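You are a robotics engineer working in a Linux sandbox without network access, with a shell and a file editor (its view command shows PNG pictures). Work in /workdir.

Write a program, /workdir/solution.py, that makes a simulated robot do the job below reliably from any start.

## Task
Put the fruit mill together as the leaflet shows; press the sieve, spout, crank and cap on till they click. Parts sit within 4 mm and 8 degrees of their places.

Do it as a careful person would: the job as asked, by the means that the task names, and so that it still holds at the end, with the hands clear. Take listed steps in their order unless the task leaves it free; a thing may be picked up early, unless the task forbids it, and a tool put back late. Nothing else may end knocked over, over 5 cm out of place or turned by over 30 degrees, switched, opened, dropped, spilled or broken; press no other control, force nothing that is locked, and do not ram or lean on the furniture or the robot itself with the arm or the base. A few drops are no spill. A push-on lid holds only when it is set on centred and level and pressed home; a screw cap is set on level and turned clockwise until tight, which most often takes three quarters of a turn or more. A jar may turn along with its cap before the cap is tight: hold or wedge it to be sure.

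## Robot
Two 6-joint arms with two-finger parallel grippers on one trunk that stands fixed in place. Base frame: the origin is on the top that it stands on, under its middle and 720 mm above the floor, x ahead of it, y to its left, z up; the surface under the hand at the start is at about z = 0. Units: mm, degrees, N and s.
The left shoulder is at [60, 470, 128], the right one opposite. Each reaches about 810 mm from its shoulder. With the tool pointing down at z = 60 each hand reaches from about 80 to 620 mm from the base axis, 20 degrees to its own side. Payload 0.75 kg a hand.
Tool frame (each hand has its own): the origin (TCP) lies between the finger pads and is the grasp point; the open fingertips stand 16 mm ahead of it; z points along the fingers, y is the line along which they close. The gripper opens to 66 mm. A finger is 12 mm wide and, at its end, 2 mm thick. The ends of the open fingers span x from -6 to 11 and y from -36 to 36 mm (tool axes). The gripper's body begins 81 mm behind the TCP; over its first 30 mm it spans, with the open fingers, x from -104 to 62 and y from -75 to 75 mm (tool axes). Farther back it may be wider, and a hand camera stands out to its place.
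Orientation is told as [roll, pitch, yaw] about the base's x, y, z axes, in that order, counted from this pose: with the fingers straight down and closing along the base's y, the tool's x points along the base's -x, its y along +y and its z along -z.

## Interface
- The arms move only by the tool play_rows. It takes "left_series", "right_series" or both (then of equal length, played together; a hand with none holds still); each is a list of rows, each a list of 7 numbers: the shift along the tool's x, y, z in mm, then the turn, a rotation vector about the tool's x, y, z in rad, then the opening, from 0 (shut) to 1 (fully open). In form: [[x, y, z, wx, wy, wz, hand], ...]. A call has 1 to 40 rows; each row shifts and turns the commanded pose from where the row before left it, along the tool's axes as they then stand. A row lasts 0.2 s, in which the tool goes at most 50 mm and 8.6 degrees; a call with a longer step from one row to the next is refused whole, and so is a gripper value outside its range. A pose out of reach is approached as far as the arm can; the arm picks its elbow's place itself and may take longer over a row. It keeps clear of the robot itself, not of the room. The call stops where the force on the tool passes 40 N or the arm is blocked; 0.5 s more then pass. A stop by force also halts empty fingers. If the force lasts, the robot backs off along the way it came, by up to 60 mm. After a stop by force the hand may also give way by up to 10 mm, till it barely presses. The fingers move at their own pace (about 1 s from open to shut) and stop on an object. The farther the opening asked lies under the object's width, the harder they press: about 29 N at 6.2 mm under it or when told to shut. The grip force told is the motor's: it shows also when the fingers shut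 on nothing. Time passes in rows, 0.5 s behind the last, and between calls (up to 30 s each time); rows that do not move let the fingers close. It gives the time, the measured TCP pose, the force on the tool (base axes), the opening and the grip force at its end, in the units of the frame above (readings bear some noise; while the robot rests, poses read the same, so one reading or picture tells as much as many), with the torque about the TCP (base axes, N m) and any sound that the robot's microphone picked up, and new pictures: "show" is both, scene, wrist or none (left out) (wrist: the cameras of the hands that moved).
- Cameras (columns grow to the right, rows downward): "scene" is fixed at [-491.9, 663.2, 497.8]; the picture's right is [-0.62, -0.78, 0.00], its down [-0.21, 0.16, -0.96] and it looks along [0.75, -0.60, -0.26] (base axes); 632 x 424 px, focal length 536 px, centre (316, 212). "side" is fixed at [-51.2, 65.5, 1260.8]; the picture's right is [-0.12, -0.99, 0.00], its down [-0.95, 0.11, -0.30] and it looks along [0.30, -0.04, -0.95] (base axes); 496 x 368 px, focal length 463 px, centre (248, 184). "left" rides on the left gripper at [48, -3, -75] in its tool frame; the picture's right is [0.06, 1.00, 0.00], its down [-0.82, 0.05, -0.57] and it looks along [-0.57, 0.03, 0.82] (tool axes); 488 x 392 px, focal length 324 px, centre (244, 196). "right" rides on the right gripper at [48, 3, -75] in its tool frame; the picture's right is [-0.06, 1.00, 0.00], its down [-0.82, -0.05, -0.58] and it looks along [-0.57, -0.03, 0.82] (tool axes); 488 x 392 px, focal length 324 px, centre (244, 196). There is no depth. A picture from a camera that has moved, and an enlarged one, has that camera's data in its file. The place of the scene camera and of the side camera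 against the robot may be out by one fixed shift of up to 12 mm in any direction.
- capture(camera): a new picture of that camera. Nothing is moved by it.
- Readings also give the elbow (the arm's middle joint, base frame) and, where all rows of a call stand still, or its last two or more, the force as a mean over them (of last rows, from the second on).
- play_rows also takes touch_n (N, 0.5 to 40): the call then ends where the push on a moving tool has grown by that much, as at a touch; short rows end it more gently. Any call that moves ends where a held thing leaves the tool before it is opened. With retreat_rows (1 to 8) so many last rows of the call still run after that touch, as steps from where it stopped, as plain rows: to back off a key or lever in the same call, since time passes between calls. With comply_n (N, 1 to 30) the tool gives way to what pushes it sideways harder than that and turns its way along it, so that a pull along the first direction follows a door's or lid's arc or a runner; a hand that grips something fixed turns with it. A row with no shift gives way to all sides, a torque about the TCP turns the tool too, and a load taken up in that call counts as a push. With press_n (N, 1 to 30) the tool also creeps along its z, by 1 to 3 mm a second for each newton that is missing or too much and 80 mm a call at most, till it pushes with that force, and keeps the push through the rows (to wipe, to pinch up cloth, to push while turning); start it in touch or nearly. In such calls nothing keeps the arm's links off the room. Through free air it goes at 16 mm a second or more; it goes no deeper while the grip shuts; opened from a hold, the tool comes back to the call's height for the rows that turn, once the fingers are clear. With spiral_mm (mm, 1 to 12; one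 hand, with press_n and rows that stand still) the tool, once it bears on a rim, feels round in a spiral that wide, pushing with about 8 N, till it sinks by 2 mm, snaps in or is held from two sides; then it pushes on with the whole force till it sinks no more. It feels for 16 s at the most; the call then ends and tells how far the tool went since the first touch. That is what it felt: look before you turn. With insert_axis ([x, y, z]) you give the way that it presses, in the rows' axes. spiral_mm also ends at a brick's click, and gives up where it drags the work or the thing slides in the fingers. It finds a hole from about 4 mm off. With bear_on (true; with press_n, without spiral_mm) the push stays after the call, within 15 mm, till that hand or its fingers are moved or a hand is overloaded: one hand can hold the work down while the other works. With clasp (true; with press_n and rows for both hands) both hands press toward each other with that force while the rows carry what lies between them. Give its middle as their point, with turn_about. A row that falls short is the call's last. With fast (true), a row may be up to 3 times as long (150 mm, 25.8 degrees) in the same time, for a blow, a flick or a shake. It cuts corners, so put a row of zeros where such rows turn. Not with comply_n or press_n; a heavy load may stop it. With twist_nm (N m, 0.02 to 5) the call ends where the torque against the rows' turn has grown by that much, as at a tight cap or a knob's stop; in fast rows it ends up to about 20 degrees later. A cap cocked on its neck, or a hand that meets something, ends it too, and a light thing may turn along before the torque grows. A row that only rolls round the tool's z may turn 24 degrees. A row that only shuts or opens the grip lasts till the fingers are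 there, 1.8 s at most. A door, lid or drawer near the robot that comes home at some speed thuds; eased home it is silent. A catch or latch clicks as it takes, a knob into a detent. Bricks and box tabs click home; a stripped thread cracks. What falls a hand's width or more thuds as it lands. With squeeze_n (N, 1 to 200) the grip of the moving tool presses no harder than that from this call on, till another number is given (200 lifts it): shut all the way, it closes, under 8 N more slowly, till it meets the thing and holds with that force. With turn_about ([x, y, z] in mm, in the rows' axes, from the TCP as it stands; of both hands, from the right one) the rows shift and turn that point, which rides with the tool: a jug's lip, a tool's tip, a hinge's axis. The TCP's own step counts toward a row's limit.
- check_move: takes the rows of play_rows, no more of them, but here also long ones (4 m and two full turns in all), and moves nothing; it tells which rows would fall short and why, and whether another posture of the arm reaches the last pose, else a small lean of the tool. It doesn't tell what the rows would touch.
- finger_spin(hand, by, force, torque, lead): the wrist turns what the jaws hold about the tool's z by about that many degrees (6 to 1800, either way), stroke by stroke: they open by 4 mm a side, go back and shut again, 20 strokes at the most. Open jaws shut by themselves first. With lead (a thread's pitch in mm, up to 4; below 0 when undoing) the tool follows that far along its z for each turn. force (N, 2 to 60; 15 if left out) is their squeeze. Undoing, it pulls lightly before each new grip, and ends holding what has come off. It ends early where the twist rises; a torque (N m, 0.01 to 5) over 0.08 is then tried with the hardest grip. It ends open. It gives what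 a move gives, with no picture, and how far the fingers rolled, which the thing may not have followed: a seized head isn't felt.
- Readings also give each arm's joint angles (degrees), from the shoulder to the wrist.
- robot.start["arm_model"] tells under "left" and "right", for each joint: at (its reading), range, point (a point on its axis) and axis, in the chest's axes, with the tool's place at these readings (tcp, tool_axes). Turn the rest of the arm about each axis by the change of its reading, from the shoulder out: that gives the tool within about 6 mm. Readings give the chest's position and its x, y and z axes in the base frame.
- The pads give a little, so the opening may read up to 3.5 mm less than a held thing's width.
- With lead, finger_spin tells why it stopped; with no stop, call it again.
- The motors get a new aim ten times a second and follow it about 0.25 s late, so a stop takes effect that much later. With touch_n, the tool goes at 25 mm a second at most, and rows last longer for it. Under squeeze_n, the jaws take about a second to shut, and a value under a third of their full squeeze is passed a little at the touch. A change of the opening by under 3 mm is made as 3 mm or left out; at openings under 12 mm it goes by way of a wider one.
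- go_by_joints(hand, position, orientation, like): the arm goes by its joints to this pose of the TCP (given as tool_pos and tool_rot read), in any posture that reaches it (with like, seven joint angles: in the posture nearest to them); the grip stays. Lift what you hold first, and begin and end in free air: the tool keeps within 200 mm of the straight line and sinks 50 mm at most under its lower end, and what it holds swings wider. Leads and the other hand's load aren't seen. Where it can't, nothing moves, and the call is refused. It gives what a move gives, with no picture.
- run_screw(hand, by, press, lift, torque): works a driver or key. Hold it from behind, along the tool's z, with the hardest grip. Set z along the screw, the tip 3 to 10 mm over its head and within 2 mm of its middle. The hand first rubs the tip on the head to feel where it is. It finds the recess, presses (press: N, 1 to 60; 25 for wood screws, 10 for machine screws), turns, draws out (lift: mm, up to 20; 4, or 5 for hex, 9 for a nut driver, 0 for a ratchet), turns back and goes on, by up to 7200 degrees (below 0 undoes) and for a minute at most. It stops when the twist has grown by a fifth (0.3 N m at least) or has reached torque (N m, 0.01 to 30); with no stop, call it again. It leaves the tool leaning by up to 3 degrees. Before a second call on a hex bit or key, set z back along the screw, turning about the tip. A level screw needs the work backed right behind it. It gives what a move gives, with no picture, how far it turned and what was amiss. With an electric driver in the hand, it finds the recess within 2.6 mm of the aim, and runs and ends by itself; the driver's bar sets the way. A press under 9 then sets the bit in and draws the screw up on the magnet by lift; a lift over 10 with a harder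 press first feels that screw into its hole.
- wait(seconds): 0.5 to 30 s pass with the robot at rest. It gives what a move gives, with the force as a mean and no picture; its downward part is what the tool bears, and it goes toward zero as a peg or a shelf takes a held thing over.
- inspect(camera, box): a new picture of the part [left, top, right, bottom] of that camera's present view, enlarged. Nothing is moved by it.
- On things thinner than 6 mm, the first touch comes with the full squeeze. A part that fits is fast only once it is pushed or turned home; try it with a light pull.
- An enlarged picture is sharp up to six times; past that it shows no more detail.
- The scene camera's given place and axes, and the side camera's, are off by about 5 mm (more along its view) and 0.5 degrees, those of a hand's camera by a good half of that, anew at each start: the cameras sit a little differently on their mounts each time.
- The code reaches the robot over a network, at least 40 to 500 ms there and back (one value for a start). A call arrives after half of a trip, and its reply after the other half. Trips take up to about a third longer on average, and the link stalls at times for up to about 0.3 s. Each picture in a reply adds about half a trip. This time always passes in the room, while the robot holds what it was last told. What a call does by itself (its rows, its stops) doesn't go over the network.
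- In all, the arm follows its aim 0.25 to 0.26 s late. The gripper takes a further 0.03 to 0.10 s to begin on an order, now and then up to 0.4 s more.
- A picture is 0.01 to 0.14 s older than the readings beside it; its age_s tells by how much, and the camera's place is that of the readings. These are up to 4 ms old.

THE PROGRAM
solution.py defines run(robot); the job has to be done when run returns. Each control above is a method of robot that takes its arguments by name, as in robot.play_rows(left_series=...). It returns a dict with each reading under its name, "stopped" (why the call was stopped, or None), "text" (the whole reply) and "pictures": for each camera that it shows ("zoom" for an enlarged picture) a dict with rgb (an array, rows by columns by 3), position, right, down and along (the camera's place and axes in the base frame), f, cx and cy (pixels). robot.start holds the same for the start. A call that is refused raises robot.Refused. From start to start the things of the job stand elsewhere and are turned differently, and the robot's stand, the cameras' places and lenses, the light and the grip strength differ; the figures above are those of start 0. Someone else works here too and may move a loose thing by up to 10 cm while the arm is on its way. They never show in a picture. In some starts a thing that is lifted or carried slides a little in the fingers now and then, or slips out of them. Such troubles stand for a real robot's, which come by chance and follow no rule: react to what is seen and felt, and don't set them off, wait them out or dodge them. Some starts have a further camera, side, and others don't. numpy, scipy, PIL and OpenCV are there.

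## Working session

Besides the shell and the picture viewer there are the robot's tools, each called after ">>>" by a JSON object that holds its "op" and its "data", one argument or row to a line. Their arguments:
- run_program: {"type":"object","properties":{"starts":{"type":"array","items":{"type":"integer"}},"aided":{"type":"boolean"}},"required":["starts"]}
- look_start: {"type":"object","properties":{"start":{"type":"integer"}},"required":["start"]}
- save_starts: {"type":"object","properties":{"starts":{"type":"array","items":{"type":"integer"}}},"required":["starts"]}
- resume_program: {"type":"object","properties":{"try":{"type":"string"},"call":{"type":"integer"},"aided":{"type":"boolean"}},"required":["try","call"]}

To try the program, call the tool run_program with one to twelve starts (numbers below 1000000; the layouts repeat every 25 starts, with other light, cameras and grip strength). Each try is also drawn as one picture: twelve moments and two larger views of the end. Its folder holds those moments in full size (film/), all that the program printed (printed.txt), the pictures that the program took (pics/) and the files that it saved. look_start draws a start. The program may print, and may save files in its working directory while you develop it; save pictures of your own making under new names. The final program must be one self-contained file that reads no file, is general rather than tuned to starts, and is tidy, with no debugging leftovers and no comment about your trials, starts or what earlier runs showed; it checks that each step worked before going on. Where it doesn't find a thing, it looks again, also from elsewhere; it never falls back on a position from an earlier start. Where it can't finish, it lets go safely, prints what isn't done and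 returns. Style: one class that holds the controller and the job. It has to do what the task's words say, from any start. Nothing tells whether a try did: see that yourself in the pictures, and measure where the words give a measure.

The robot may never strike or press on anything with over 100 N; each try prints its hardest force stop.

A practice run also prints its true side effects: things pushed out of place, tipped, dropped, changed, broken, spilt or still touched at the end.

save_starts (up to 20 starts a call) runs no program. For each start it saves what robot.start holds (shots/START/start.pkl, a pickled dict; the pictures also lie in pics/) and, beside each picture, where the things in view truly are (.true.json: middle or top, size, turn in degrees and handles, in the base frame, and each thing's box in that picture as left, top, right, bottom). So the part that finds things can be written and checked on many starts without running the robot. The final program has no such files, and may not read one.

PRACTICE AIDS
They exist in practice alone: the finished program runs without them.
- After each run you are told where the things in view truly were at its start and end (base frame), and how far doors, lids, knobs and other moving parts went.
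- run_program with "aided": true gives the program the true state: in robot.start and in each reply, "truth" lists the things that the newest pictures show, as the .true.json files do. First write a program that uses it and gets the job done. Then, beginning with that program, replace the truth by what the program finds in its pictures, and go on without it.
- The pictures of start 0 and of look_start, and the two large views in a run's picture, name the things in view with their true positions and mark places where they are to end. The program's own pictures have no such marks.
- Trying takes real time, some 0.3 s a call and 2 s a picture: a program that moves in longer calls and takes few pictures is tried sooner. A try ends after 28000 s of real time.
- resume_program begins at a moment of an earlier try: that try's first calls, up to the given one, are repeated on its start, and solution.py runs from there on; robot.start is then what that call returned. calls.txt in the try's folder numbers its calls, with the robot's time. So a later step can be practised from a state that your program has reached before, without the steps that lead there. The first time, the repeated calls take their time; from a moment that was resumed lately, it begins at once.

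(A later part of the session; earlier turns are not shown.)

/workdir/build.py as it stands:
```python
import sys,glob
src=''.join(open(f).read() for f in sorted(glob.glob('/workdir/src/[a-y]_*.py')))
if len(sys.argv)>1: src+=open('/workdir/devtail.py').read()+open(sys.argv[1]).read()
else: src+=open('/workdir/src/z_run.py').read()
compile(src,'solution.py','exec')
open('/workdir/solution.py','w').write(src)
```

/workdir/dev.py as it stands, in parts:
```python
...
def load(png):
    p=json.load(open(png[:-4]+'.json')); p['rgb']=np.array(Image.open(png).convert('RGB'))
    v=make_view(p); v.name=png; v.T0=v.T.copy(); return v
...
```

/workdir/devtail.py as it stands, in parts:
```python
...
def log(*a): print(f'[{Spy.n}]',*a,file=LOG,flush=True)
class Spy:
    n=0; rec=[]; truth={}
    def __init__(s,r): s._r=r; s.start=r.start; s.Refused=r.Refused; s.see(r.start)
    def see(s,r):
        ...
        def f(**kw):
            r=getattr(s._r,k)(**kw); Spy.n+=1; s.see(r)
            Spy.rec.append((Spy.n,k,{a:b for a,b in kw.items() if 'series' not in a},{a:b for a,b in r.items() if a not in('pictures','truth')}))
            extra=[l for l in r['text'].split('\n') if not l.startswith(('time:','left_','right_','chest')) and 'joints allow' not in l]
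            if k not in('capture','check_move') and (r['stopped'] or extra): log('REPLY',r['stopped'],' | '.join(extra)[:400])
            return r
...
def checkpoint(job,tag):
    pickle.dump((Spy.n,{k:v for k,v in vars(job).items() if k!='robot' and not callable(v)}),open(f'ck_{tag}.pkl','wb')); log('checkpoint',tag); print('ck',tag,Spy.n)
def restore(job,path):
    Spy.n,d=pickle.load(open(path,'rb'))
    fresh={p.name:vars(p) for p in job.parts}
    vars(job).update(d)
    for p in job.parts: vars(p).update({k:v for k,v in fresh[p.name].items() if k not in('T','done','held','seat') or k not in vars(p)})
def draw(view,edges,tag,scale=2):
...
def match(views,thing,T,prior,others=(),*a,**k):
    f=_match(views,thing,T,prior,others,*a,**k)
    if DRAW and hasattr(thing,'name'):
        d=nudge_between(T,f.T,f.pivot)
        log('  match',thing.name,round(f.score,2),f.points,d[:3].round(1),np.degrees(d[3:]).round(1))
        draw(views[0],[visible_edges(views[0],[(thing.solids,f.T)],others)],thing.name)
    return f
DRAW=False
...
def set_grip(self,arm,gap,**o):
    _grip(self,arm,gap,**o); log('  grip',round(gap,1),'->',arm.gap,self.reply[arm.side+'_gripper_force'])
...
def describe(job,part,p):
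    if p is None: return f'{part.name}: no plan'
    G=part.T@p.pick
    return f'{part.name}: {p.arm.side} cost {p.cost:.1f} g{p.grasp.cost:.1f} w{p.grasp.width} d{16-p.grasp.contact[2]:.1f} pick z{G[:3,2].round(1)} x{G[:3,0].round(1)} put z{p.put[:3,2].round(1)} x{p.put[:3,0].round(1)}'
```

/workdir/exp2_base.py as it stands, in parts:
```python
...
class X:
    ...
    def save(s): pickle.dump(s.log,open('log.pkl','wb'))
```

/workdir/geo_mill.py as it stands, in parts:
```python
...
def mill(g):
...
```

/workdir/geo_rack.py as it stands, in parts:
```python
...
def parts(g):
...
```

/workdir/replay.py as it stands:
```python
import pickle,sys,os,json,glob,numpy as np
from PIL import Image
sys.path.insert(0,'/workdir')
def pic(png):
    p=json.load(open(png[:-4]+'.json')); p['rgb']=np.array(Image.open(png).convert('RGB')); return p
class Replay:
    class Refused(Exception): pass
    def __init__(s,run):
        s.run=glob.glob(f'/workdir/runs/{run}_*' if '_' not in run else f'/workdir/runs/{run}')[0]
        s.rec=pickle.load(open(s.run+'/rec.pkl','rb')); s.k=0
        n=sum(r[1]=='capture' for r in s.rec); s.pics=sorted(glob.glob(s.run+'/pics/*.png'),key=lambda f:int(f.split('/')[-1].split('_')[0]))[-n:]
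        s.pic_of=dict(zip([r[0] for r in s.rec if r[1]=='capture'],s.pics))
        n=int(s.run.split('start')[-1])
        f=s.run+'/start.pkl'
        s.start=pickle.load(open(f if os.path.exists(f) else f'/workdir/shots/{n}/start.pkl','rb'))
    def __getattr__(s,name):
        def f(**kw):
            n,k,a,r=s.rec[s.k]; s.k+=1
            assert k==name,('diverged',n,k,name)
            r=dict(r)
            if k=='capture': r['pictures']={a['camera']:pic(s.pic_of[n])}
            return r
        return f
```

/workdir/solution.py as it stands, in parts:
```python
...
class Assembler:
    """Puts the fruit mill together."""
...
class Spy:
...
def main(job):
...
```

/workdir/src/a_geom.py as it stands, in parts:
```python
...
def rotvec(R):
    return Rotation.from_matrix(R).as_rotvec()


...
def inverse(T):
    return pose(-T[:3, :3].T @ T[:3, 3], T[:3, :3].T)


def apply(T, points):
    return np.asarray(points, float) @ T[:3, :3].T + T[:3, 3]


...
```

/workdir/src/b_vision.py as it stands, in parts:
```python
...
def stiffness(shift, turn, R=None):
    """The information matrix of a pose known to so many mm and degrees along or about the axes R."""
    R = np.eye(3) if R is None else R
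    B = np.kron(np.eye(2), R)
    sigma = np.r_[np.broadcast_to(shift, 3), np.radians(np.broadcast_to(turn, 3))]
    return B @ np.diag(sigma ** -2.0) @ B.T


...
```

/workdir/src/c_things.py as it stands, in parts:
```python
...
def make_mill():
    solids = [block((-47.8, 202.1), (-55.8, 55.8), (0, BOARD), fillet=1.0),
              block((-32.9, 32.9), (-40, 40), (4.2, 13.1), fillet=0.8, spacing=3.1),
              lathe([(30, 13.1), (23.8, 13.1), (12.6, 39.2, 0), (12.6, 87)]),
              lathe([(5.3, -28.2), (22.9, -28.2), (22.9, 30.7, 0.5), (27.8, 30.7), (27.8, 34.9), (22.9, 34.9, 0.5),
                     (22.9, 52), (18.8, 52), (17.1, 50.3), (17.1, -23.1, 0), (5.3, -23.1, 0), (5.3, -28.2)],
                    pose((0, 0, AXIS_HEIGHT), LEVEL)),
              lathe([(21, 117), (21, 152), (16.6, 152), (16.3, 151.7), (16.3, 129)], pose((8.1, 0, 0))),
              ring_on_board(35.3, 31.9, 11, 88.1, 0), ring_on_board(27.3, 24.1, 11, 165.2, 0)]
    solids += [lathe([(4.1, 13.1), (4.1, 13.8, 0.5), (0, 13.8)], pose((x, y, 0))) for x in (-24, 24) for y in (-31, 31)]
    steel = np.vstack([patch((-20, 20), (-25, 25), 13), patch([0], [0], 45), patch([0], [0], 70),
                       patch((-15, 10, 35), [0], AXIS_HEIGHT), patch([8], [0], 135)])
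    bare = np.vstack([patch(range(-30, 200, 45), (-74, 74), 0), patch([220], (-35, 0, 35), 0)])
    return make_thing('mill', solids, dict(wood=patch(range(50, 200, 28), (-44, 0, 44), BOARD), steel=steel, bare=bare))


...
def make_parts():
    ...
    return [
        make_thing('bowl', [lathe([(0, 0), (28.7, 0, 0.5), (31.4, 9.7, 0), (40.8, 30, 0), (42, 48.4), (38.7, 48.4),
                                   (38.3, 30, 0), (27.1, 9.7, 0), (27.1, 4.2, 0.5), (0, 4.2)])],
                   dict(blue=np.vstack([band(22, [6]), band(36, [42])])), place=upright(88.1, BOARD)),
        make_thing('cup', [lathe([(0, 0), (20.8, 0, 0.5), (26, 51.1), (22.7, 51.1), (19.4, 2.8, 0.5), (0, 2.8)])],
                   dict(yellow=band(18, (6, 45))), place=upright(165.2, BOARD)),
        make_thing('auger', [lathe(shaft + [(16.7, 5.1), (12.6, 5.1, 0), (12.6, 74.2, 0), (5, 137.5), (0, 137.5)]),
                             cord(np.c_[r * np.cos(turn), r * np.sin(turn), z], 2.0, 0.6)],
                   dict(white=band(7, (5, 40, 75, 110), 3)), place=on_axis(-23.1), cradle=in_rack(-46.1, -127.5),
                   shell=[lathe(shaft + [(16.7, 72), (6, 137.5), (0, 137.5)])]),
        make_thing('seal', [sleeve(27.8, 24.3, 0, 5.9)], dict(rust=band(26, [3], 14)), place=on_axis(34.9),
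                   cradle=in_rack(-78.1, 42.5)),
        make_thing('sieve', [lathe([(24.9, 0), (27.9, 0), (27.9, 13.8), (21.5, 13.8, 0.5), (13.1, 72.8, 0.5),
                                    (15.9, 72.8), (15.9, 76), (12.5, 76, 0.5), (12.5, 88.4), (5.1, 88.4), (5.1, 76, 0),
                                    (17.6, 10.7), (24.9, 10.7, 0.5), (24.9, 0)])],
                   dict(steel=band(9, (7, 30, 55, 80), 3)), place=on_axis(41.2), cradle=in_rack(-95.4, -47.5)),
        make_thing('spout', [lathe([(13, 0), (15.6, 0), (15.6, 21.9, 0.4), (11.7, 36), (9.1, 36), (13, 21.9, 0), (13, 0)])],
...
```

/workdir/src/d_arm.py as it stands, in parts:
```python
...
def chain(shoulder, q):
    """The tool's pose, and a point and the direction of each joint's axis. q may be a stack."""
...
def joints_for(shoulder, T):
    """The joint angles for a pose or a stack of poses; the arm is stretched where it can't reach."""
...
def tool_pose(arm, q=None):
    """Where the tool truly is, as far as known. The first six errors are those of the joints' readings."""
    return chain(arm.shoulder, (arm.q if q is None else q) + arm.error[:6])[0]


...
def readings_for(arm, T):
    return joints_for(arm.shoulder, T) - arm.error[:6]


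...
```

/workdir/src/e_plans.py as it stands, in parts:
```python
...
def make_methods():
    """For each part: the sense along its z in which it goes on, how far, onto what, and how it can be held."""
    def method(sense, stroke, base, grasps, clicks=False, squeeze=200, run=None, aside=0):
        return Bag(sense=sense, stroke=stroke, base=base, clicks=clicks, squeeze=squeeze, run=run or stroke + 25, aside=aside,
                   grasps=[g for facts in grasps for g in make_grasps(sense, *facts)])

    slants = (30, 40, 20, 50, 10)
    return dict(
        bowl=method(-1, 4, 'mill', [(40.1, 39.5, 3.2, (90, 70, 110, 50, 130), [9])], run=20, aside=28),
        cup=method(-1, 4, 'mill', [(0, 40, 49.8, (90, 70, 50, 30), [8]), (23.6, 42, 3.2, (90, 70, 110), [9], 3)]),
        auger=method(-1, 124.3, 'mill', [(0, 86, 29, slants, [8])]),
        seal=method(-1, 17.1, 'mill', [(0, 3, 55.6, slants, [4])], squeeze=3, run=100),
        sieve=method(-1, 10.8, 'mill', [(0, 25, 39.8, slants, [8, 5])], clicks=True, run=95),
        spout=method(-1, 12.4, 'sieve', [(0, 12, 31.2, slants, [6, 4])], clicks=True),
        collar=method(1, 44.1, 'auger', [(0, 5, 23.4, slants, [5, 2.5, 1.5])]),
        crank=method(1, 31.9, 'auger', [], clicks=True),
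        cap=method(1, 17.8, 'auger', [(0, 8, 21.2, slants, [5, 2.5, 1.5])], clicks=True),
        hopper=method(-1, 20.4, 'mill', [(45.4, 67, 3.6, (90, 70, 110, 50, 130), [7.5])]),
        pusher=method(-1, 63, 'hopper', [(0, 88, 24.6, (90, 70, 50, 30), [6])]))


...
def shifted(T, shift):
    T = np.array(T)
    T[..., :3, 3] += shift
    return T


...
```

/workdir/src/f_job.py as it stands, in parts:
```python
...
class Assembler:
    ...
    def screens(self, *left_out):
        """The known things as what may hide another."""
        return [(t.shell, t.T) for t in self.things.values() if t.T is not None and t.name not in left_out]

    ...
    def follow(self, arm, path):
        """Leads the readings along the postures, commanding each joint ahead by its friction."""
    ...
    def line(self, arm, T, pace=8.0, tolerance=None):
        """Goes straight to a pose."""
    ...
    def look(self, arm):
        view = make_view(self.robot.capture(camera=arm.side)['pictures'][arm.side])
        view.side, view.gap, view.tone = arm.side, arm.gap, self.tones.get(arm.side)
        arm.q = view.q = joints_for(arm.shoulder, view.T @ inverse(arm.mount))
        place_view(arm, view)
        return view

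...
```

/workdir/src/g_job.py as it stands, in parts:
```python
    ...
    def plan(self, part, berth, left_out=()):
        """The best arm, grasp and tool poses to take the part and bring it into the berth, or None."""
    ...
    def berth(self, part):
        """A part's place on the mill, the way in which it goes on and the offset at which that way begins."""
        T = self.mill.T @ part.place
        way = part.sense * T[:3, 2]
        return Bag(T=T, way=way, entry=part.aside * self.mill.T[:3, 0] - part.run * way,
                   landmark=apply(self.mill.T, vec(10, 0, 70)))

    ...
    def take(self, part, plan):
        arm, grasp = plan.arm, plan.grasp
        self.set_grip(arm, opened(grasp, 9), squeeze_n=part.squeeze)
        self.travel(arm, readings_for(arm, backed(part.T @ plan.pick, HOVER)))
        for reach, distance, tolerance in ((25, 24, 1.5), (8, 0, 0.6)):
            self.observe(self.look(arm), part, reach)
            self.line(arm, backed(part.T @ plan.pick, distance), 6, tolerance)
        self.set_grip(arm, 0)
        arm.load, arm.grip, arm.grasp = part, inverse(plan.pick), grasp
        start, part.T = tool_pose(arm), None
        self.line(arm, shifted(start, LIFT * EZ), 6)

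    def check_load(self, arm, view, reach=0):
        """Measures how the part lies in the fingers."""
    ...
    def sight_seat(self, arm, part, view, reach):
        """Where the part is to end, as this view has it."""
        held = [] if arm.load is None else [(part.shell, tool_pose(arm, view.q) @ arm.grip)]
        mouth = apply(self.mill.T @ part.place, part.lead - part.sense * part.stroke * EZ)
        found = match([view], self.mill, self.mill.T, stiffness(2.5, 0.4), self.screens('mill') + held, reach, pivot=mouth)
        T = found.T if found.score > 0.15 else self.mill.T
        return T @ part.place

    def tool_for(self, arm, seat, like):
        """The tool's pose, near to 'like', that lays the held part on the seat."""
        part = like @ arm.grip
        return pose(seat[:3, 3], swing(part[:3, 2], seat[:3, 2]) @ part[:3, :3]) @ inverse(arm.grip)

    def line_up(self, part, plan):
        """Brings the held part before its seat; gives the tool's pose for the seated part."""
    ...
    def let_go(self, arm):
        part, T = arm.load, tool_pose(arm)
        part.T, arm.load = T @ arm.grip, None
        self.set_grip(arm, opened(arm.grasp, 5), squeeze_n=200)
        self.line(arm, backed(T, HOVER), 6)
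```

```bash
cd /workdir && cut -c1-200 runs/017_start4/log.txt | sed 's/array//g; s/-0\. / 0. /g; s/  */ /g' | tail -70
```

```text
[40] checkpoint survey
[40] bowl: right cost 1.3 g0.0 w3.2 d9.0 pick z[ 0. 0. -1.] x[-0.9 -0.5 0. ] put z[ 0. 0. -1.] x[ 0. -1. 0.]
[41] grip 21.2 -> 20.8 0.1
[44] match bowl 0.53 180 [-0.6 0.3 1.2] [ 0. 0.1 0. ]
[47] steer [ 0. 0.5 -0.1] -> [0.4 0.2 0.1] 2 lag [ 0.1 0. 0.1 0.1 0.2 0.1] slack [0.1 0.8 0.35 0.18 0.3 0.22]
[48] match bowl 0.49 173 [-0.2 0.1 0.3] [ 0. 0. -0.]
[58] steer [ 0.9 0.5 -0.2] -> [0.2 1. 0.5] 9 lag [ 0.1 0.1 0. 0.3 0. 0. ] slack [0.15 0.55 0.49 0.18 0.3 0.22]
[59] grip 0 -> 3.3 29.7
[61] match bowl 0.45 92 [-1.7 -0.1 0.1] [ 2.4 0.9 -0.5]
[63] match bowl 0.42 88 [-0.2 -0.3 -0.1] [ 0.7 -0.1 -0.1]
[63] match mill 0.47 104 [-0.3 -0.5 0.1] [ 0. 0. -0.1]
[67] steer [ 2.2 2.6 -0.7] -> [-0.1 0.5 -0.5] 3 lag [-0.2 -0.1 -0.1 0.7 0. -0.3] slack [0.15 0.66 0.51 0.18 0.45 0.22]
[68] match bowl 0.4 88 [ 0. 0.1 0.1] [-0.1 0. 0. ]
[68] match mill 0.45 102 [-0.3 -0.4 0.2] [ 0. 0. -0.]
[78] steer [-0.3 -0.1 1.2] -> [ 0.3 -0.2 -0.6] 9 lag [ 0. -0.5 -0.1 0.6 -0.1 -0.4] slack [0.14 0.99 0.4 0.18 0.21 0.2 ]
[79] end [0.74 0.16 0.26] [-0.4 2.1 8.1]
[80] grip 13.2 -> 13.7 0.1
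[82] bowl [ 356.98 -270.63 7.73] [ 356.4 -270.69 7.2 ]
[82] checkpoint bowl
[82] cup: right cost 1.7 g0.0 w49.8 d8.0 pick z[ 0. 0. -1.] x[ 0.2 -1. 0. ] put z[ 0. 0. -1.] x[ 0. -1. 0.]
[83] grip 66.0 -> 65.8 0.2
[85] match cup 0.64 204 [ 0. -0.5 0.4] [-0.6 0. 0. ]
[90] steer [-1.6 -0.6 -2.6] -> [ 1.8 0. 0. ] 4 lag [ 0.1 -0.5 0. 0.2 0.1 -0.2] slack [0.14 0.99 0.5 0.18 0.21 0.2 ]
[91] match cup 0.59 219 [-0.2 -0.4 0.3] [-0.3 -0.2 0. ]
[101] steer [-1. -1.6 -0.3] -> [ 1.4 -0.2 1.1] 9 lag [ 0. -0.8 0.2 0.2 -0.2 -0.2] slack [0.15 1.2 0.52 0.12 0.34 0.2 ]
[102] grip 0 -> 49.1 30.6
[104] match cup 0.45 242 [0. 0.3 1.3] [-0.5 -0.3 0. ]
[106] match cup 0.44 242 [ 0. 0. 0.] [ 0. 0.2 0. ]
[106] match mill 0.41 375 [-0.4 -0.6 0. ] [ 0.2 0. -0.2]
[112] steer [2.6 1.3 3.8] -> [-0.3 -1.2 0.3] 5 lag [ 0.1 -0.5 0.1 0.4 0. -0.1] slack [0.15 1. 0.52 0.12 0.14 0.2 ]
[113] match cup 0.45 242 [ 0. 0. -0.] [-0.1 0. 0. ]
[113] match mill 0.38 246 [-0.3 -0.8 0.3] [ 0.1 0. -0.2]
[117] steer [1. 0. 1.4] -> [-0.2 0.1 0. ] 3 lag [ 0. -0.5 0. 0.5 0.2 -0.1] slack [0.15 1. 0.52 0.07 0.4 0.22]
[118] end [1.47 0.9 1.91] [-1.1 -0.8 16.7]
[119] grip 59.8 -> 60.1 0.0
[121] cup [ 357.57 -347.45 9.37] [ 356.08 -347.79 7.2 ]
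[121] checkpoint cup
[121] auger: right cost 3.3 g1.2 w29 d8.0 pick z[ 0. 0.3 -0.9] x[-0.1 -0.9 -0.3] put z[ 0. 0.3 -0.9] x[ 0. -0.9 -0.3]
[122] grip 47 -> 47.1 0.1
[124] match rack 0.45 85 [-0.4 -0.3 0.1] [ 0. 0. 0.]
[124] match auger 0.29 371 [ 0.1 0.2 -0.2] [-0.5 -0.8 0. ]
[127] steer [0.3 0.8 0.4] -> [1.1 0.7 0.3] 2 lag [ 0. -0.9 0. 1.2 -0.1 -0.3] slack [0.15 1.15 0.52 0.07 0.45 0.22]
[128] match rack 0.46 77 [ 0.2 0.3 -0.1] [ 0. 0. -0.]
[128] match auger 0.28 331 [ 0. -0.1 -0.1] [ 0. -0.6 0. ]
[134] steer [-0.9 -1.5 1.1] -> [ 0. 0.4 -0.3] 5 lag [ 0. -1. 0. 1.2 -0.2 -0.3] slack [0.15 1.18 0.52 0.08 0.17 0.22]
[135] grip 0 -> 28.6 29.8
[137] match auger 0.27 279 [0.2 0.2 0.1] [ 0.1 -0.1 0.2]
[139] match auger 0.29 272 [ 0.1 -0.4 0.6] [-0.6 0. 0. ]
[139] match mill 0.31 556 [ 0.3 -0.7 0.7] [-0.1 0. -0.2]
[143] steer [-2.2 1.4 0.5] -> [-1.6 0. -0.3] 3 lag [ 0. -0.7 -0.1 0. 0.1 0.3] slack [0.11 1.18 0.5 0.04 0.27 0.14]
[144] match auger 0.28 271 [ 0.1 -0.4 0.3] [-0.2 0. 0. ]
[144] match mill 0.31 537 [ 0.2 -0.3 0.6] [-0.2 0. -0.2]
[154] steer [-1.4 0.6 -0.3] -> [-0.2 -0.4 -1.1] 9 lag [ 0. -0.2 0. 0.1 0.3 0.2] slack [0.09 1. 0.43 0.14 0.33 0.22]
[155] checkpoint auger
```

```bash
cd /workdir && cat > t26.py <<'E'
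from replay import *
os.chdir('/tmp'); exec(open('/workdir/solution.py').read())
j=Assembler(Spy(Replay('017'))); D=[]
P=Assembler.play
def play(self,arm,c,**o):
    q0=arm.q; r=P(self,arm,c,**o); D.append((Spy.n,arm.side,q0,np.array(c),arm.q,self.reply['time'],self.reply[arm.side+'_joint angles'])); return r
Assembler.play=play
main(j); pickle.dump(D,open('/tmp/D.pkl','wb'))
E
python3 t26.py >/dev/null; python3 - <<'E'
import pickle,numpy as np
np.set_printoptions(precision=2,suppress=True,linewidth=200,formatter={'float':lambda x:'%6.2f'%x})
D=pickle.load(open('/tmp/D.pkl','rb')); prev=None
for n,s,q0,c,q,t,ja in D:
    if 92<=n<=101 or 145<=n<=154: print(n,'dcmd',np.degrees(c[-1]-prev),'dq',np.degrees(q-q0),'cmd-q',np.degrees(c[-1]-q))
    prev=c[-1]
E
```

```text
92 dcmd [  0.34   2.90   2.58  -0.81  -4.40   0.87] dq [  0.51   2.27   1.41  -0.71  -4.01   0.78] cmd-q [  0.05   0.12   1.13   0.16  -0.56   0.05]
93 dcmd [ -0.29  -1.98   0.00   0.18   0.00  -0.20] dq [ -0.06   0.00   0.37   0.01  -0.27   0.03] cmd-q [ -0.17  -1.85   0.77   0.33  -0.29  -0.18]
94 dcmd [ -0.08  -0.44   0.14   0.00  -0.20   0.00] dq [ -0.07  -0.36   0.17   0.09  -0.31  -0.21] cmd-q [ -0.19  -1.93   0.74   0.24  -0.19   0.03]
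95 dcmd [ -0.04   1.21   0.03   0.00   0.63   0.00] dq [ -0.08  -0.05   0.28   0.14   0.26   0.15] cmd-q [ -0.15  -0.67   0.49   0.11   0.17  -0.12]
96 dcmd [  0.15   1.19  -1.05  -0.18  -0.52   0.00] dq [ -0.02   0.30  -0.46  -0.01   0.06  -0.01] cmd-q [  0.02   0.22  -0.10  -0.07  -0.41  -0.11]
97 dcmd [  0.00  -2.38   0.83  -0.08  -0.27   0.00] dq [ -0.01   0.00  -0.03  -0.23  -0.17   0.10] cmd-q [  0.02  -2.16   0.76   0.09  -0.51  -0.21]
98 dcmd [  0.00  -0.30   0.33   0.23   0.29   0.00] dq [  0.01  -0.33   0.05  -0.02  -0.02   0.03] cmd-q [  0.01  -2.13   1.04   0.34  -0.21  -0.24]
99 dcmd [  0.00   2.40   0.20   0.13   0.00   0.00] dq [  0.02  -0.00   0.50   0.14  -0.01   0.04] cmd-q [ -0.01   0.27   0.74   0.33  -0.20  -0.28]
100 dcmd [  0.00   0.16  -1.05  -0.14   0.00   0.00] dq [ -0.03   0.03   0.04   0.11  -0.17  -0.08] cmd-q [  0.02   0.40  -0.35   0.08  -0.03  -0.20]
101 dcmd [ -0.02  -1.23   0.52   0.13  -0.15   0.01] dq [  0.03   0.02  -0.00   0.00  -0.01   0.03] cmd-q [ -0.03  -0.85   0.18   0.21  -0.16  -0.21]
145 dcmd [  1.47   1.06  -0.33  -0.10  -0.62   1.47] dq [  1.40   0.03  -0.06   0.06  -0.63   1.03] cmd-q [  0.21   0.34  -0.31  -0.08   0.00   0.69]
146 dcmd [  0.00  -1.02   0.76  -0.01   0.55   0.00] dq [  0.09  -0.02   0.08  -0.10  -0.03   0.20] cmd-q [  0.13  -0.65   0.37   0.02   0.59   0.49]
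147 dcmd [  0.05   0.00  -0.51   0.04   0.30  -0.11] dq [ -0.04  -0.03   0.02   0.06   0.46   0.12] cmd-q [  0.22  -0.62  -0.16  -0.00   0.42   0.26]
148 dcmd [  0.07   1.18  -0.49  -0.05  -0.85   0.00] dq [  0.09   0.47  -0.19  -0.05  -0.30  -0.00] cmd-q [  0.20   0.09  -0.47  -0.00  -0.12   0.26]
149 dcmd [ -0.15  -2.37   0.98   0.00   0.64   0.00] dq [  0.01  -0.80   0.14  -0.07   0.01   0.01] cmd-q [  0.04  -1.48   0.37   0.07   0.51   0.25]
150 dcmd [  0.00   1.95  -0.42   0.04   0.13   0.00] dq [ -0.13   0.06  -0.06   0.07   0.42  -0.06] cmd-q [  0.17   0.41   0.01   0.04   0.22   0.30]
151 dcmd [  0.15   0.44   0.42  -0.02  -0.68   0.00] dq [ -0.02   0.46   0.02  -0.05  -0.08  -0.08] cmd-q [  0.34   0.40   0.41   0.08  -0.38   0.38]
152 dcmd [  0.08  -2.01   0.04   0.06  -0.30   0.00] dq [  0.32  -0.36   0.06  -0.08  -0.65   0.45] cmd-q [  0.09  -1.25   0.40   0.22  -0.04  -0.07]
153 dcmd [ -0.30   1.87  -0.45   0.20   0.64  -0.16] dq [ -0.12  -0.02   0.05   0.23   0.03  -0.23] cmd-q [ -0.08   0.64  -0.10   0.20   0.57  -0.00]
154 dcmd [  0.09  -0.88   0.07  -0.14  -0.28   0.25] dq [  0.02   0.00  -0.02  -0.03   0.31   0.04] cmd-q [ -0.01  -0.24  -0.01   0.09  -0.02   0.21]
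```

```bash
cd /workdir && cat >> devtail.py <<'E'
def where(job,arm,S,tag=''):
    """error of the held part's lead in the mill frame"""
    R=job.mill.T[:3,:3]; T=tool_pose(arm); p=arm.load
    e=(apply(T@arm.grip,p.lead)-apply(S@arm.grip,p.lead))@R; a=np.degrees(rotvec(T[:3,:3]@S[:3,:3].T))@R
    c=chain(arm.shoulder,joints_for(arm.shoulder,arm.aim)+arm.error[:6])[0]
    log(tag,'at',e.round(1),'rot',a.round(1),'aim',((c[:3,3]-T[:3,3])@R).round(1),'F',(arm.force@R).round(0),'gap',arm.gap)
E
cat > x4.py <<'E'
def main(job):
    global DRAW
    restore(job,'/workdir/runs/017_start4/ck_auger.pkl'); DRAW=True
    arm=job.arms['right']; part=arm.load; S,way=job.S,job.way
    job.line(arm,shifted(S,-way*82),4,1.0)
    view=job.look(arm); job.check_load(arm,view); seat=job.sight_seat(arm,part,view,0); S=job.tool_for(arm,seat,S)
    job.line(arm,shifted(S,-way*79),4,0.8); where(job,arm,S)
    for d in (70,60,50,40,30,20,10,0,-5):
        start=tool_pose(arm); n=5
        job.follow(arm,readings_for(arm,np.array([shifted(S,-way*(d+10-2*k-2)) for k in range(5)]))); where(job,arm,S,d)
    view=job.look(arm); job.check_load(arm,view); seat=job.sight_seat(arm,part,view,0); S=job.tool_for(arm,seat,S); where(job,arm,S,'seen')
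    job.play(arm,[arm.q+arm.lag]); where(job,arm,S,'relaxed')
    job.let_go(arm); part.done=True
    v=job.look(arm); f=match([v],part,part.T,stiffness((2,2,5),(1,1,10),part.T[:3,:3]),job.screens('auger')); part.T=f.T; log(apply(inverse(job.mill.T),part.T[:3,3]))
    checkpoint(job,'auger')
    part=job.parts[3]
    b=job.berth(part); p=job.plan(part,b); log(describe(job,part,p)); arm=p.arm
    job.take(part,p)
    S,way=job.line_up(part,p); job.S,job.way=S,way; job.look(arm)
    checkpoint(job,part.name)
E
python3 build.py x4.py; cat > lg.sh <<'E'
#!/bin/bash
# lg.sh RUN [grep -v pattern] [tail]
cat runs/$1_*/log.txt | sed 's/array//g; s/-0\. / 0. /g; s/  */ /g; s/\[ /[/g; s/ \]/]/g; s/ lag .*//' | grep -v "${2:-XXXX}" | cut -c1-${4:-220} | tail -${3:-70}
E
chmod +x lg.sh
```

```text
(no output)
```

>>> {"op": "resume_program", "data": {
  "try": "017_start4",
  "call": 155
}}

```text
start 4: the program crashed; ended at 258 s after 0 calls; force stops 0; side effects: mill auger is still touched; picture: runs/018_start4/film.png
truly, at the start (base frame, mm): pulp bowl middle [256.0, -447.0, 24.0], turned 40.0 degrees; peel cup middle [472.0, -374.0, 26.0], turned -40.0 degrees; auger middle [228.0, 12.0, 40.0], turned -100.0 degrees; mill seal middle [404.0, 73.0, 40.0], turned -17.0 degrees; brass collar middle [385.0, 19.0, 40.0], turned -129.0 degrees; hopper middle [206.0, -304.0, 37.0], turned -111.0 degrees; pusher middle [490.0, -277.0, 49.0], turned 127.0 degrees; cone sieve middle [312.0, 56.0, 40.0], turned 84.0 degrees; peel spout middle [304.0, -45.0, 40.0], turned 84.0 degrees; crank middle [431.0, -59.0, 41.0], turned -4.0 degrees; crank cap middle [465.0, 23.0, 40.0], turned 89.0 degrees; leaflet middle [634.0, 502.0, 133.0], turned -90.0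 degrees; press handle middle [415.0, 312.0, 17.0], turned -90.0 degrees; hopper holder middle [425.0, -505.0, 11.0], turned -90.0 degrees; drain disc middle [330.0, 322.0, 13.0], turned -90.0 degrees; washer middle [245.0, 332.0, 19.0], turned -90.0 degrees
truly, at the end (base frame, mm): pulp bowl middle [356.0, -266.0, 32.0], turned 93.0 degrees; peel cup middle [357.0, -343.0, 34.0], turned -50.0 degrees; auger middle [355.0, -327.0, 106.0], turned -12.0 degrees; mill seal middle [404.0, 73.0, 40.0], turned -103.0 degrees; brass collar middle [385.0, 19.0, 40.0], turned -92.0 degrees; hopper middle [206.0, -304.0, 37.0], turned -111.0 degrees; pusher middle [490.0, -277.0, 49.0], turned 127.0 degrees; cone sieve middle [312.0, 56.0, 40.0], turned 86.0 degrees; peel spout middle [304.0, -45.0, 40.0], turned 86.0 degrees; crank middle [431.0, -59.0, 41.0], turned -4.0 degrees; crank cap middle [465.0, 23.0, 40.0], turned 85.0 degrees; hopper holder middle [425.0, -505.0, 11.0], turned -90.0 degrees; leaflet middle [634.0, -210.0, 133.0], turned -90.0 degrees; washer middle [245.0, 332.0, 19.0], turned -90.0 degrees; drain disc middle [330.0, 322.0, 13.0], turned -90.0 degrees; spindle middle [335.0, 207.0, 65.0], turned -90.0 degrees
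Traceback (most recent call last):
  File "solution.py", line 1564, in run
    pickle.dump(robot.start,open('start.pkl','wb')); spy=Spy(robot); job=Assembler(spy); t0=time.time()
                                                                         ~~~~~~~~~^^^^^
  File "solution.py", line 1202, in __init__
    self.arms = {side: make_arm(side, robot.start) for side in SIDES}
                       ~~~~~~~~^^^^^^^^^^^^^^^^^^^
  File "solution.py", line 917, in make_arm
    mount=inverse(aim) @ make_view(start['pictures'][side]).T, error=np.zeros(12),
                                   ~~~~~~~~~~~~~~~~~^^^^^^
KeyError: 'left'
```

```bash
cd /workdir && ./lg.sh 018
```

```text
(no output)
```

```bash
cd /workdir && python3 - <<'E'
s=open('devtail.py').read()
s=s.replace("s.start=r.start;","s.start=r.start if 'scene' in r.start.get('pictures',{}) and 'arm_model' in r.start and 'left' in r.start['pictures'] else pickle.load(open('/workdir/shots/4/start.pkl','rb'));")
open('devtail.py','w').write(s)
E
python3 build.py x4.py
```

```text
(no output)
```

>>> {"op": "resume_program", "data": {
  "try": "017_start4",
  "call": 155
}}

```text
start 4: the program ran to its end; ended at 329 s after 51 calls; force stops 0; side effects: mill seal is still touched; picture: runs/019_start4/film.png
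truly, at the start (base frame, mm): pulp bowl middle [256.0, -447.0, 24.0], turned 40.0 degrees; peel cup middle [472.0, -374.0, 26.0], turned -40.0 degrees; auger middle [228.0, 12.0, 40.0], turned -100.0 degrees; mill seal middle [404.0, 73.0, 40.0], turned -17.0 degrees; brass collar middle [385.0, 19.0, 40.0], turned -129.0 degrees; hopper middle [206.0, -304.0, 37.0], turned -111.0 degrees; pusher middle [490.0, -277.0, 49.0], turned 127.0 degrees; cone sieve middle [312.0, 56.0, 40.0], turned 84.0 degrees; peel spout middle [304.0, -45.0, 40.0], turned 84.0 degrees; crank middle [431.0, -59.0, 41.0], turned -4.0 degrees; crank cap middle [465.0, 23.0, 40.0], turned 89.0 degrees; leaflet middle [634.0, 502.0, 133.0], turned -90.0 degrees; press handle middle [415.0, 312.0, 17.0], turned -90.0 degrees; hopper holder middle [425.0, -505.0, 11.0], turned -90.0 degrees; drain disc middle [330.0, 322.0, 13.0], turned -90.0 degrees; washer middle [245.0, 332.0, 19.0], turned -90.0 degrees
truly, at the end (base frame, mm): pulp bowl middle [356.0, -266.0, 32.0], turned 93.0 degrees; peel cup middle [357.0, -343.0, 34.0], turned -50.0 degrees; auger middle [355.0, -205.0, 104.0], turned -94.0 degrees; mill seal middle [404.0, 74.0, 90.0], turned -108.0 degrees; brass collar middle [385.0, 19.0, 40.0], turned -94.0 degrees; hopper middle [206.0, -304.0, 37.0], turned -111.0 degrees; pusher middle [490.0, -277.0, 49.0], turned 127.0 degrees; cone sieve middle [312.0, 56.0, 40.0], turned 86.0 degrees; peel spout middle [304.0, -45.0, 40.0], turned 86.0 degrees; crank middle [431.0, -59.0, 41.0], turned -4.0 degrees; crank cap middle [465.0, 23.0, 40.0], turned 85.0 degrees; drying rack middle [356.0, 2.0, 17.0], turned -94.0 degrees; spindle middle [335.0, 207.0, 65.0], turned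 -90.0 degrees; wing nut middle [415.0, 204.0, 19.0], turned -90.0 degrees; wing nut middle [250.0, 204.0, 19.0], turned -90.0 degrees; parts board middle [368.0, 272.0, 20.0], turned -90.0 degrees
ck auger 184
eck_load
    raise Trouble(f'the {part.name} is not in the fingers')
<run_path>.Trouble: the seal is not in the fingers

calls 206 real 39
```

```bash
cd /workdir && ./lg.sh 019
```

```text
[159] steer [-0.9 1.6 3.2] -> [-0.1 -0.4 1.3] 3
[160] match auger 0.24 273 [-0.1 0.3 -0.2] [-0.1 -0.1 0.]
[160] match mill 0.32 491 [0.4 -0.9 0.4] [-0.3 0. -0.2]
[170] steer [-0.4 -0.8 2.6] -> [-0.5 0.6 1.4] 9
[170] at [79.6 0.2 -1.1] rot [-0.1 -0.2 0.] aim [-0.8 -1.1 4.8] F [1. -4. -4.] gap 28.6
[171] 70 at [72.3 0.2 -0.7] rot [0.4 -0.5 -0.1] aim [-3.4 2.2 2.1] F [3. -8. -2.] gap 28.6
[172] 60 at [61.7 0.2 0.8] rot [0.1 -0.2 0.2] aim [-2.9 1.3 1.3] F [4. -8. -3.] gap 28.6
[173] 50 at [51. 0.4 -0.2] rot [0.4 -0.2 0.4] aim [-2.3 0.7 2.1] F [3. -9. -4.] gap 28.6
[174] 40 at [42.2 -0.6 -0.1] rot [0.1 -0.4 0.] aim [-3.5 2.5 1.5] F [4. -7. -1.] gap 28.6
[175] 30 at [30.9 0.7 0.1] rot [0.4 -0.2 -0.1] aim [-2.4 1.5 1.9] F [4. -9. -2.] gap 28.6
[176] 20 at [20.6 0.6 0.1] rot [0.5 -0.2 0.3] aim [-2.1 0.8 1.9] F [3. -5. 0.] gap 28.6
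[177] 10 at [10.5 0.8 -0.8] rot [0.3 -0.4 0.] aim [-2. 1.2 2.4] F [4. -8. -1.] gap 28.6
[178] 0 at [4.8 -0.2 -1.2] rot [0.2 -0.5 0.5] aim [-6.3 1. 2.5] F [12. -14. 2.] gap 28.6
[179] -5 at [4.6 0.1 -3.1] rot [0.3 -1.1 0.3] aim [-11.1 1.1 2.8] F [21. -21. 6.] gap 28.6
[180] match auger 0.19 126 [0. 0.4 -0.6] [0.1 0. -0.1]
[180] match mill 0.34 348 [0.3 -1.1 0.2] [-0.3 0. -0.1]
[180] seen at [4.8 0.6 -3.4] rot [0.3 -1. 0.2] aim [-11.9 0.9 3.] F [21. -21. 6.] gap 28.6
[181] relaxed at [4.1 0.2 -3.1] rot [0.3 -1. 0.4] aim [0.5 -1.1 4.9] F [2. -5. -2.] gap 28.6
[182] grip 39 -> 38.6 0.1
[184] match auger 0.29 137 [-0.3 -0.9 0.2] [0.1 0.1 -0.3]
[184] [-17. 0.84 102.62]
[184] checkpoint auger
[184] seal: right cost 6.0 g0.0 w55.6 d4.0 pick z[0. 0.5 -0.9] x[-0.1 -0.9 -0.5] put z[0. 0.5 -0.9] x[0. -0.9 -0.5]
[185] grip 66.0 -> 65.6 0.1
[187] match rack 0.42 95 [-0.2 -0.1 0.] [0. 0.1 0.]
[187] match seal 0.49 202 [0.2 -0.1 -0.4] [-0.2 0. -0.1]
[193] steer [-1.3 1.6 -8.3] -> [-0.7 -1.5 0.] 5
[194] match rack 0.38 86 [0.3 -0.2 -0.3] [0. 0. 0.]
[194] match seal 0.45 203 [-0.4 -0.2 0.3] [0. 0. -0.]
[203] steer [-2.2 0.3 0.6] -> [0.1 0. 0.] 8
[204] grip 0 -> 27.7 3.6
[206] match seal 0.06 160 [-0.1 -0.3 -1.3] [0.3 0. -0.1]
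[206] Traceback (most recent call last):
 File "solution.py", line 1565, in run
 try: main(job)
 ~~~~^^^^^
 File "solution.py", line 1605, in main
 S,way=job.line_up(part,p); job.S,job.way=S,way; job.look(arm)
 ~~~~~~~~~~~^^^^^^^^
 File "solution.py", line 1506, in line_up
 self.check_load(arm, self.look(arm), 12)
 ~~~~~~~~~~~~~~~^^^^^^^^^^^^^^^^^^^^^^^^^
 File "solution.py", line 1485, in check_load
 raise Trouble(f'the {part.name} is not in the fingers')
<run_path>.Trouble: the seal is not in the fingers
```

```bash
cd /workdir && ls runs/019_start4/ | tr '\n' ' '; python3 - <<'E'
from PIL import Image
import glob
fs=[glob.glob('/workdir/runs/019_start4/'+p)[0] for p in('o_0184_auger*','o_0194_seal*')]+[sorted(glob.glob('/workdir/runs/019_start4/pics/*right.png'))[-1]]
W=Image.new('RGB',(1464,392))
for k,f in enumerate(fs): W.paste(Image.open(f).convert('RGB').resize((488,392),Image.LANCZOS).rotate(180),(488*k,0))
W.save('/workdir/pics/m.png')
E
```

```text
calls.txt ck_auger.pkl film film.png log.txt o_0160_auger.jpg o_0160_mill.jpg o_0180_auger.jpg o_0180_mill.jpg o_0184_auger.jpg o_0187_rack.jpg o_0187_seal.jpg o_0194_rack.jpg o_0194_seal.jpg o_0206_seal.jpg pics printed.txt rec.pkl solution.py start.pkl 
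```

View /workdir/pics/m.png

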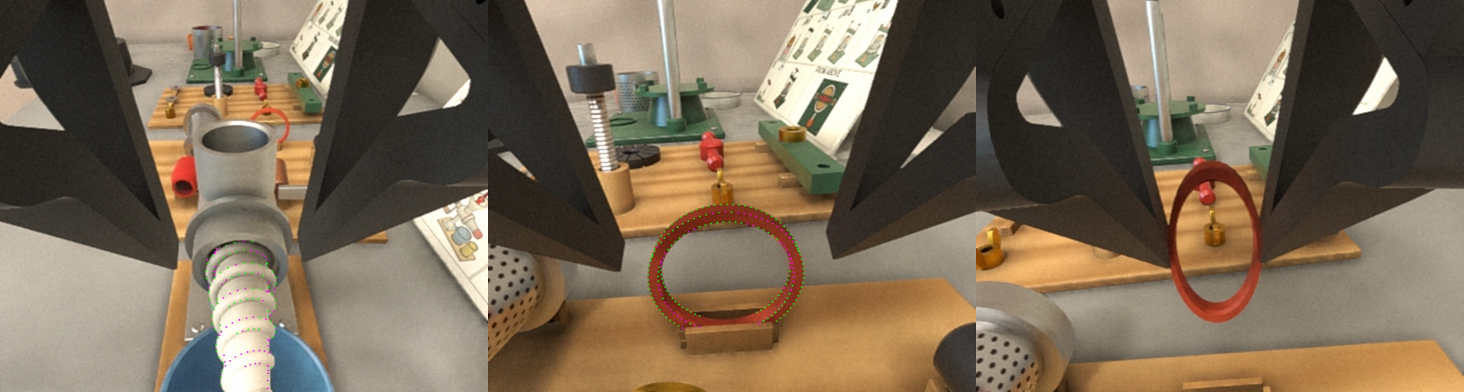

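```bash
cd /workdir && sed -i 's/place=on_axis(-23.1)/place=on_axis(-17.5)/; s/(17.1, -23.1, 0), (5.3, -23.1, 0)/(17.1, -17.5, 0), (5.3, -17.5, 0)/' src/c_things.py && sed -i 's/-1, 124.3/-1, 118.7/; s/method(1, 44.1/method(1, 38.5/; s/method(1, 31.9/method(1, 26.3/; s/method(1, 17.8/method(1, 12.2/' src/e_plans.py && python3 - <<'E'
s=open('/workdir/src/g_job.py').read()
s=s.replace("        self.set_grip(arm, 0)\n","        self.set_grip(arm, getattr(part, 'hold', 0))\n")
open('/workdir/src/g_job.py','w').write(s)
s=open('/workdir/devtail.py').read()
s=s.replace("    vars(job).update(d)\n","    mill=vars(job.mill); vars(job).update(d); job.mill.solids=job.mill.shell=mill['solids']\n")
s+='''
def snap(job,arm,tag):
    v=job.look(arm); cv2.imwrite(f's_{Spy.n:04d}_{tag}.jpg',v.rgb[::-1,::-1,::-1]); return v
'''
open('/workdir/devtail.py','w').write(s)
E
cat > x5.py <<'E'
def main(job):
    global DRAW
    restore(job,'/workdir/runs/019_start4/ck_auger.pkl'); DRAW=True
    part=job.parts[3]; job.parts[2].T=job.mill.T@job.parts[2].place
    part.hold=51.0; part.squeeze=200
    b=job.berth(part); p=job.plan(part,b); log(describe(job,part,p)); arm=p.arm
    job.take(part,p); snap(job,arm,'held')
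    job.check_load=lambda *a:None
    S,way=job.line_up(part,p); snap(job,arm,'before')
    for d in (15,10,5):
        job.line(arm,shifted(S,-way*d),2); where(job,arm,S,d); snap(job,arm,d)
    job.let_go(arm); snap(job,arm,'after')
E
python3 build.py x5.py; cat > sm.py <<'E'
import sys,glob
from PIL import Image,ImageDraw
# sm.py RUN cols width [crop l,t,r,b fractions] patterns...
run=glob.glob(f'/workdir/runs/{sys.argv[1]}_*' if '_' not in sys.argv[1] else f'/workdir/runs/{sys.argv[1]}')[0]; cols=int(sys.argv[2]); w=int(sys.argv[3]); a=sys.argv[4:]; c=(0,0,1,1)
if ',' in a[0]: c=eval(a[0]); a=a[1:]
fs=[f for p in a for f in sorted(glob.glob(run+'/'+p))]; ims=[]
for f in fs:
    i=Image.open(f).convert('RGB')
    if '/o_' in f or '/pics/' in f and ('left' in f or 'right' in f): i=i.rotate(180)
    i=i.crop((c[0]*i.width,c[1]*i.height,c[2]*i.width,c[3]*i.height)); i=i.resize((w,round(w*i.height/i.width)),Image.LANCZOS); ImageDraw.Draw(i).text((2,2),f.split('/')[-1][:-4],fill=(0,255,0)); ims.append(i)
h=max(i.height for i in ims); W=Image.new('RGB',(w*min(cols,len(ims)),h*((len(ims)+cols-1)//cols)))
for k,i in enumerate(ims): W.paste(i,(k%cols*w,k//cols*h))
W.save('/workdir/pics/m.png'); print(W.size)
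E
```

```text
(no output)
```

>>> {"op": "resume_program", "data": {
  "try": "019_start4",
  "call": 184
}}

```text
start 4: the program ran to its end; ended at 325 s after 21 calls; force stops 0; side effects: none; picture: runs/020_start4/film.png
truly, at the start (base frame, mm): pulp bowl middle [256.0, -447.0, 24.0], turned 40.0 degrees; peel cup middle [472.0, -374.0, 26.0], turned -40.0 degrees; auger middle [228.0, 12.0, 40.0], turned -100.0 degrees; mill seal middle [404.0, 73.0, 40.0], turned -17.0 degrees; brass collar middle [385.0, 19.0, 40.0], turned -129.0 degrees; hopper middle [206.0, -304.0, 37.0], turned -111.0 degrees; pusher middle [490.0, -277.0, 49.0], turned 127.0 degrees; cone sieve middle [312.0, 56.0, 40.0], turned 84.0 degrees; peel spout middle [304.0, -45.0, 40.0], turned 84.0 degrees; crank middle [431.0, -59.0, 41.0], turned -4.0 degrees; crank cap middle [465.0, 23.0, 40.0], turned 89.0 degrees; leaflet middle [634.0, 502.0, 133.0], turned -90.0 degrees; press handle middle [415.0, 312.0, 17.0], turned -90.0 degrees; hopper holder middle [425.0, -505.0, 11.0], turned -90.0 degrees; drain disc middle [330.0, 322.0, 13.0], turned -90.0 degrees; washer middle [245.0, 332.0, 19.0], turned -90.0 degrees
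truly, at the end (base frame, mm): pulp bowl middle [356.0, -266.0, 32.0], turned 93.0 degrees; peel cup middle [357.0, -343.0, 34.0], turned -50.0 degrees; auger middle [355.0, -205.0, 104.0], turned -94.0 degrees; mill seal middle [405.0, 73.0, 40.0], turned -4.0 degrees; brass collar middle [385.0, 19.0, 40.0], turned 83.0 degrees; hopper middle [206.0, -304.0, 37.0], turned -111.0 degrees; pusher middle [490.0, -277.0, 49.0], turned 127.0 degrees; cone sieve middle [312.0, 56.0, 40.0], turned 86.0 degrees; peel spout middle [304.0, -45.0, 40.0], turned 86.0 degrees; crank middle [431.0, -59.0, 41.0], turned -4.0 degrees; crank cap middle [465.0, 23.0, 40.0], turned 85.0 degrees; drying rack middle [356.0, 2.0, 17.0], turned -94.0 degrees; spindle middle [335.0, 207.0, 65.0], turned -90.0 degrees; wing nut middle [415.0, 204.0, 19.0], turned -90.0 degrees; wing nut middle [250.0, 204.0, 19.0], turned -90.0 degrees; parts board middle [368.0, 272.0, 20.0], turned -90.0 degrees
travel_alone
    raise Trouble(f'no free way for the {arm.side} arm')
<run_path>.Trouble: no free way for the right arm

calls 205 real 14
```

```bash
cd /workdir && ./lg.sh 020 "match rack"; python3 sm.py 020 6 250 .2,.2,.8,.95 's_*'; head -3 runs/019_start4/calls.txt; tail -1 runs/019_start4/calls.txt
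```

```text
[184] seal: right cost 6.0 g0.0 w55.6 d4.0 pick z[0. 0.5 -0.9] x[-0.1 -0.9 -0.5] put z[0. 0.5 -0.9] x[0. -0.9 -0.5]
[185] grip 66.0 -> 65.6 0.1
[187] match seal 0.5 202 [0.2 0. -0.5] [-0.3 0. -0.1]
[192] steer [-2.6 1.8 -7.5] -> [0.8 0.3 2.] 4
[193] match seal 0.47 202 [-0.1 0. 0.1] [0.1 0. -0.1]
[201] steer [0.7 0.5 0.2] -> [0. 0.4 -0.5] 7
[202] grip 51.0 -> 51.1 1.4
[205] Traceback (most recent call last):
 File "solution.py", line 1565, in run
 try: main(job)
 ~~~~^^^^^
 File "solution.py", line 1598, in main
 S,way=job.line_up(part,p); snap(job,arm,'before')
 ~~~~~~~~~~~^^^^^^^^
 File "solution.py", line 1508, in line_up
 self.travel(arm, readings_for(arm, shifted(S, berth.entry)))
 ~~~~~~~~~~~^^^^^^^^^^^^^^^^^^^^^^^^^^^^^^^^^^^^^^^^^^^^^^^^^
 File "solution.py", line 1294, in travel
 self.travel_alone(arm, goal)
 ~~~~~~~~~~~~~~~~~^^^^^^^^^^^
 File "solution.py", line 1299, in travel_alone
 raise Trouble(f'no free way for the {arm.side} arm')
<run_path>.Trouble: no free way for the right arm

(250, 252)
1 1.7 s play_rows
2 3.3 s play_rows
3 4.8 s play_rows
206 328.7 s capture
```

```bash
cd /workdir && python3 sm.py 020 3 400 .15,.1,.85,.9 'o_0193_seal*' 's_*'; python3 - <<'E'
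import pickle
for n,k,a,r in pickle.load(open('/workdir/runs/020_start4/rec.pkl','rb'))[-5:]:
    if k!='capture': print(n,r['right_tool_pos'],r['right_finger_gap'],r['right_gripper_force'],r['right_ft_force'])
E
```

```text
(800, 367)
201 [405.1, 66.6, 55.2] 65.6 0.0 [-5.9, -5.4, -2.8]
202 [405.4, 67.4, 56.0] 51.1 1.4 [3.3, 3.2, 0.7]
203 [404.7, 67.2, 110.4] 50.6 0.0 [-0.2, -0.8, -6.3]
```

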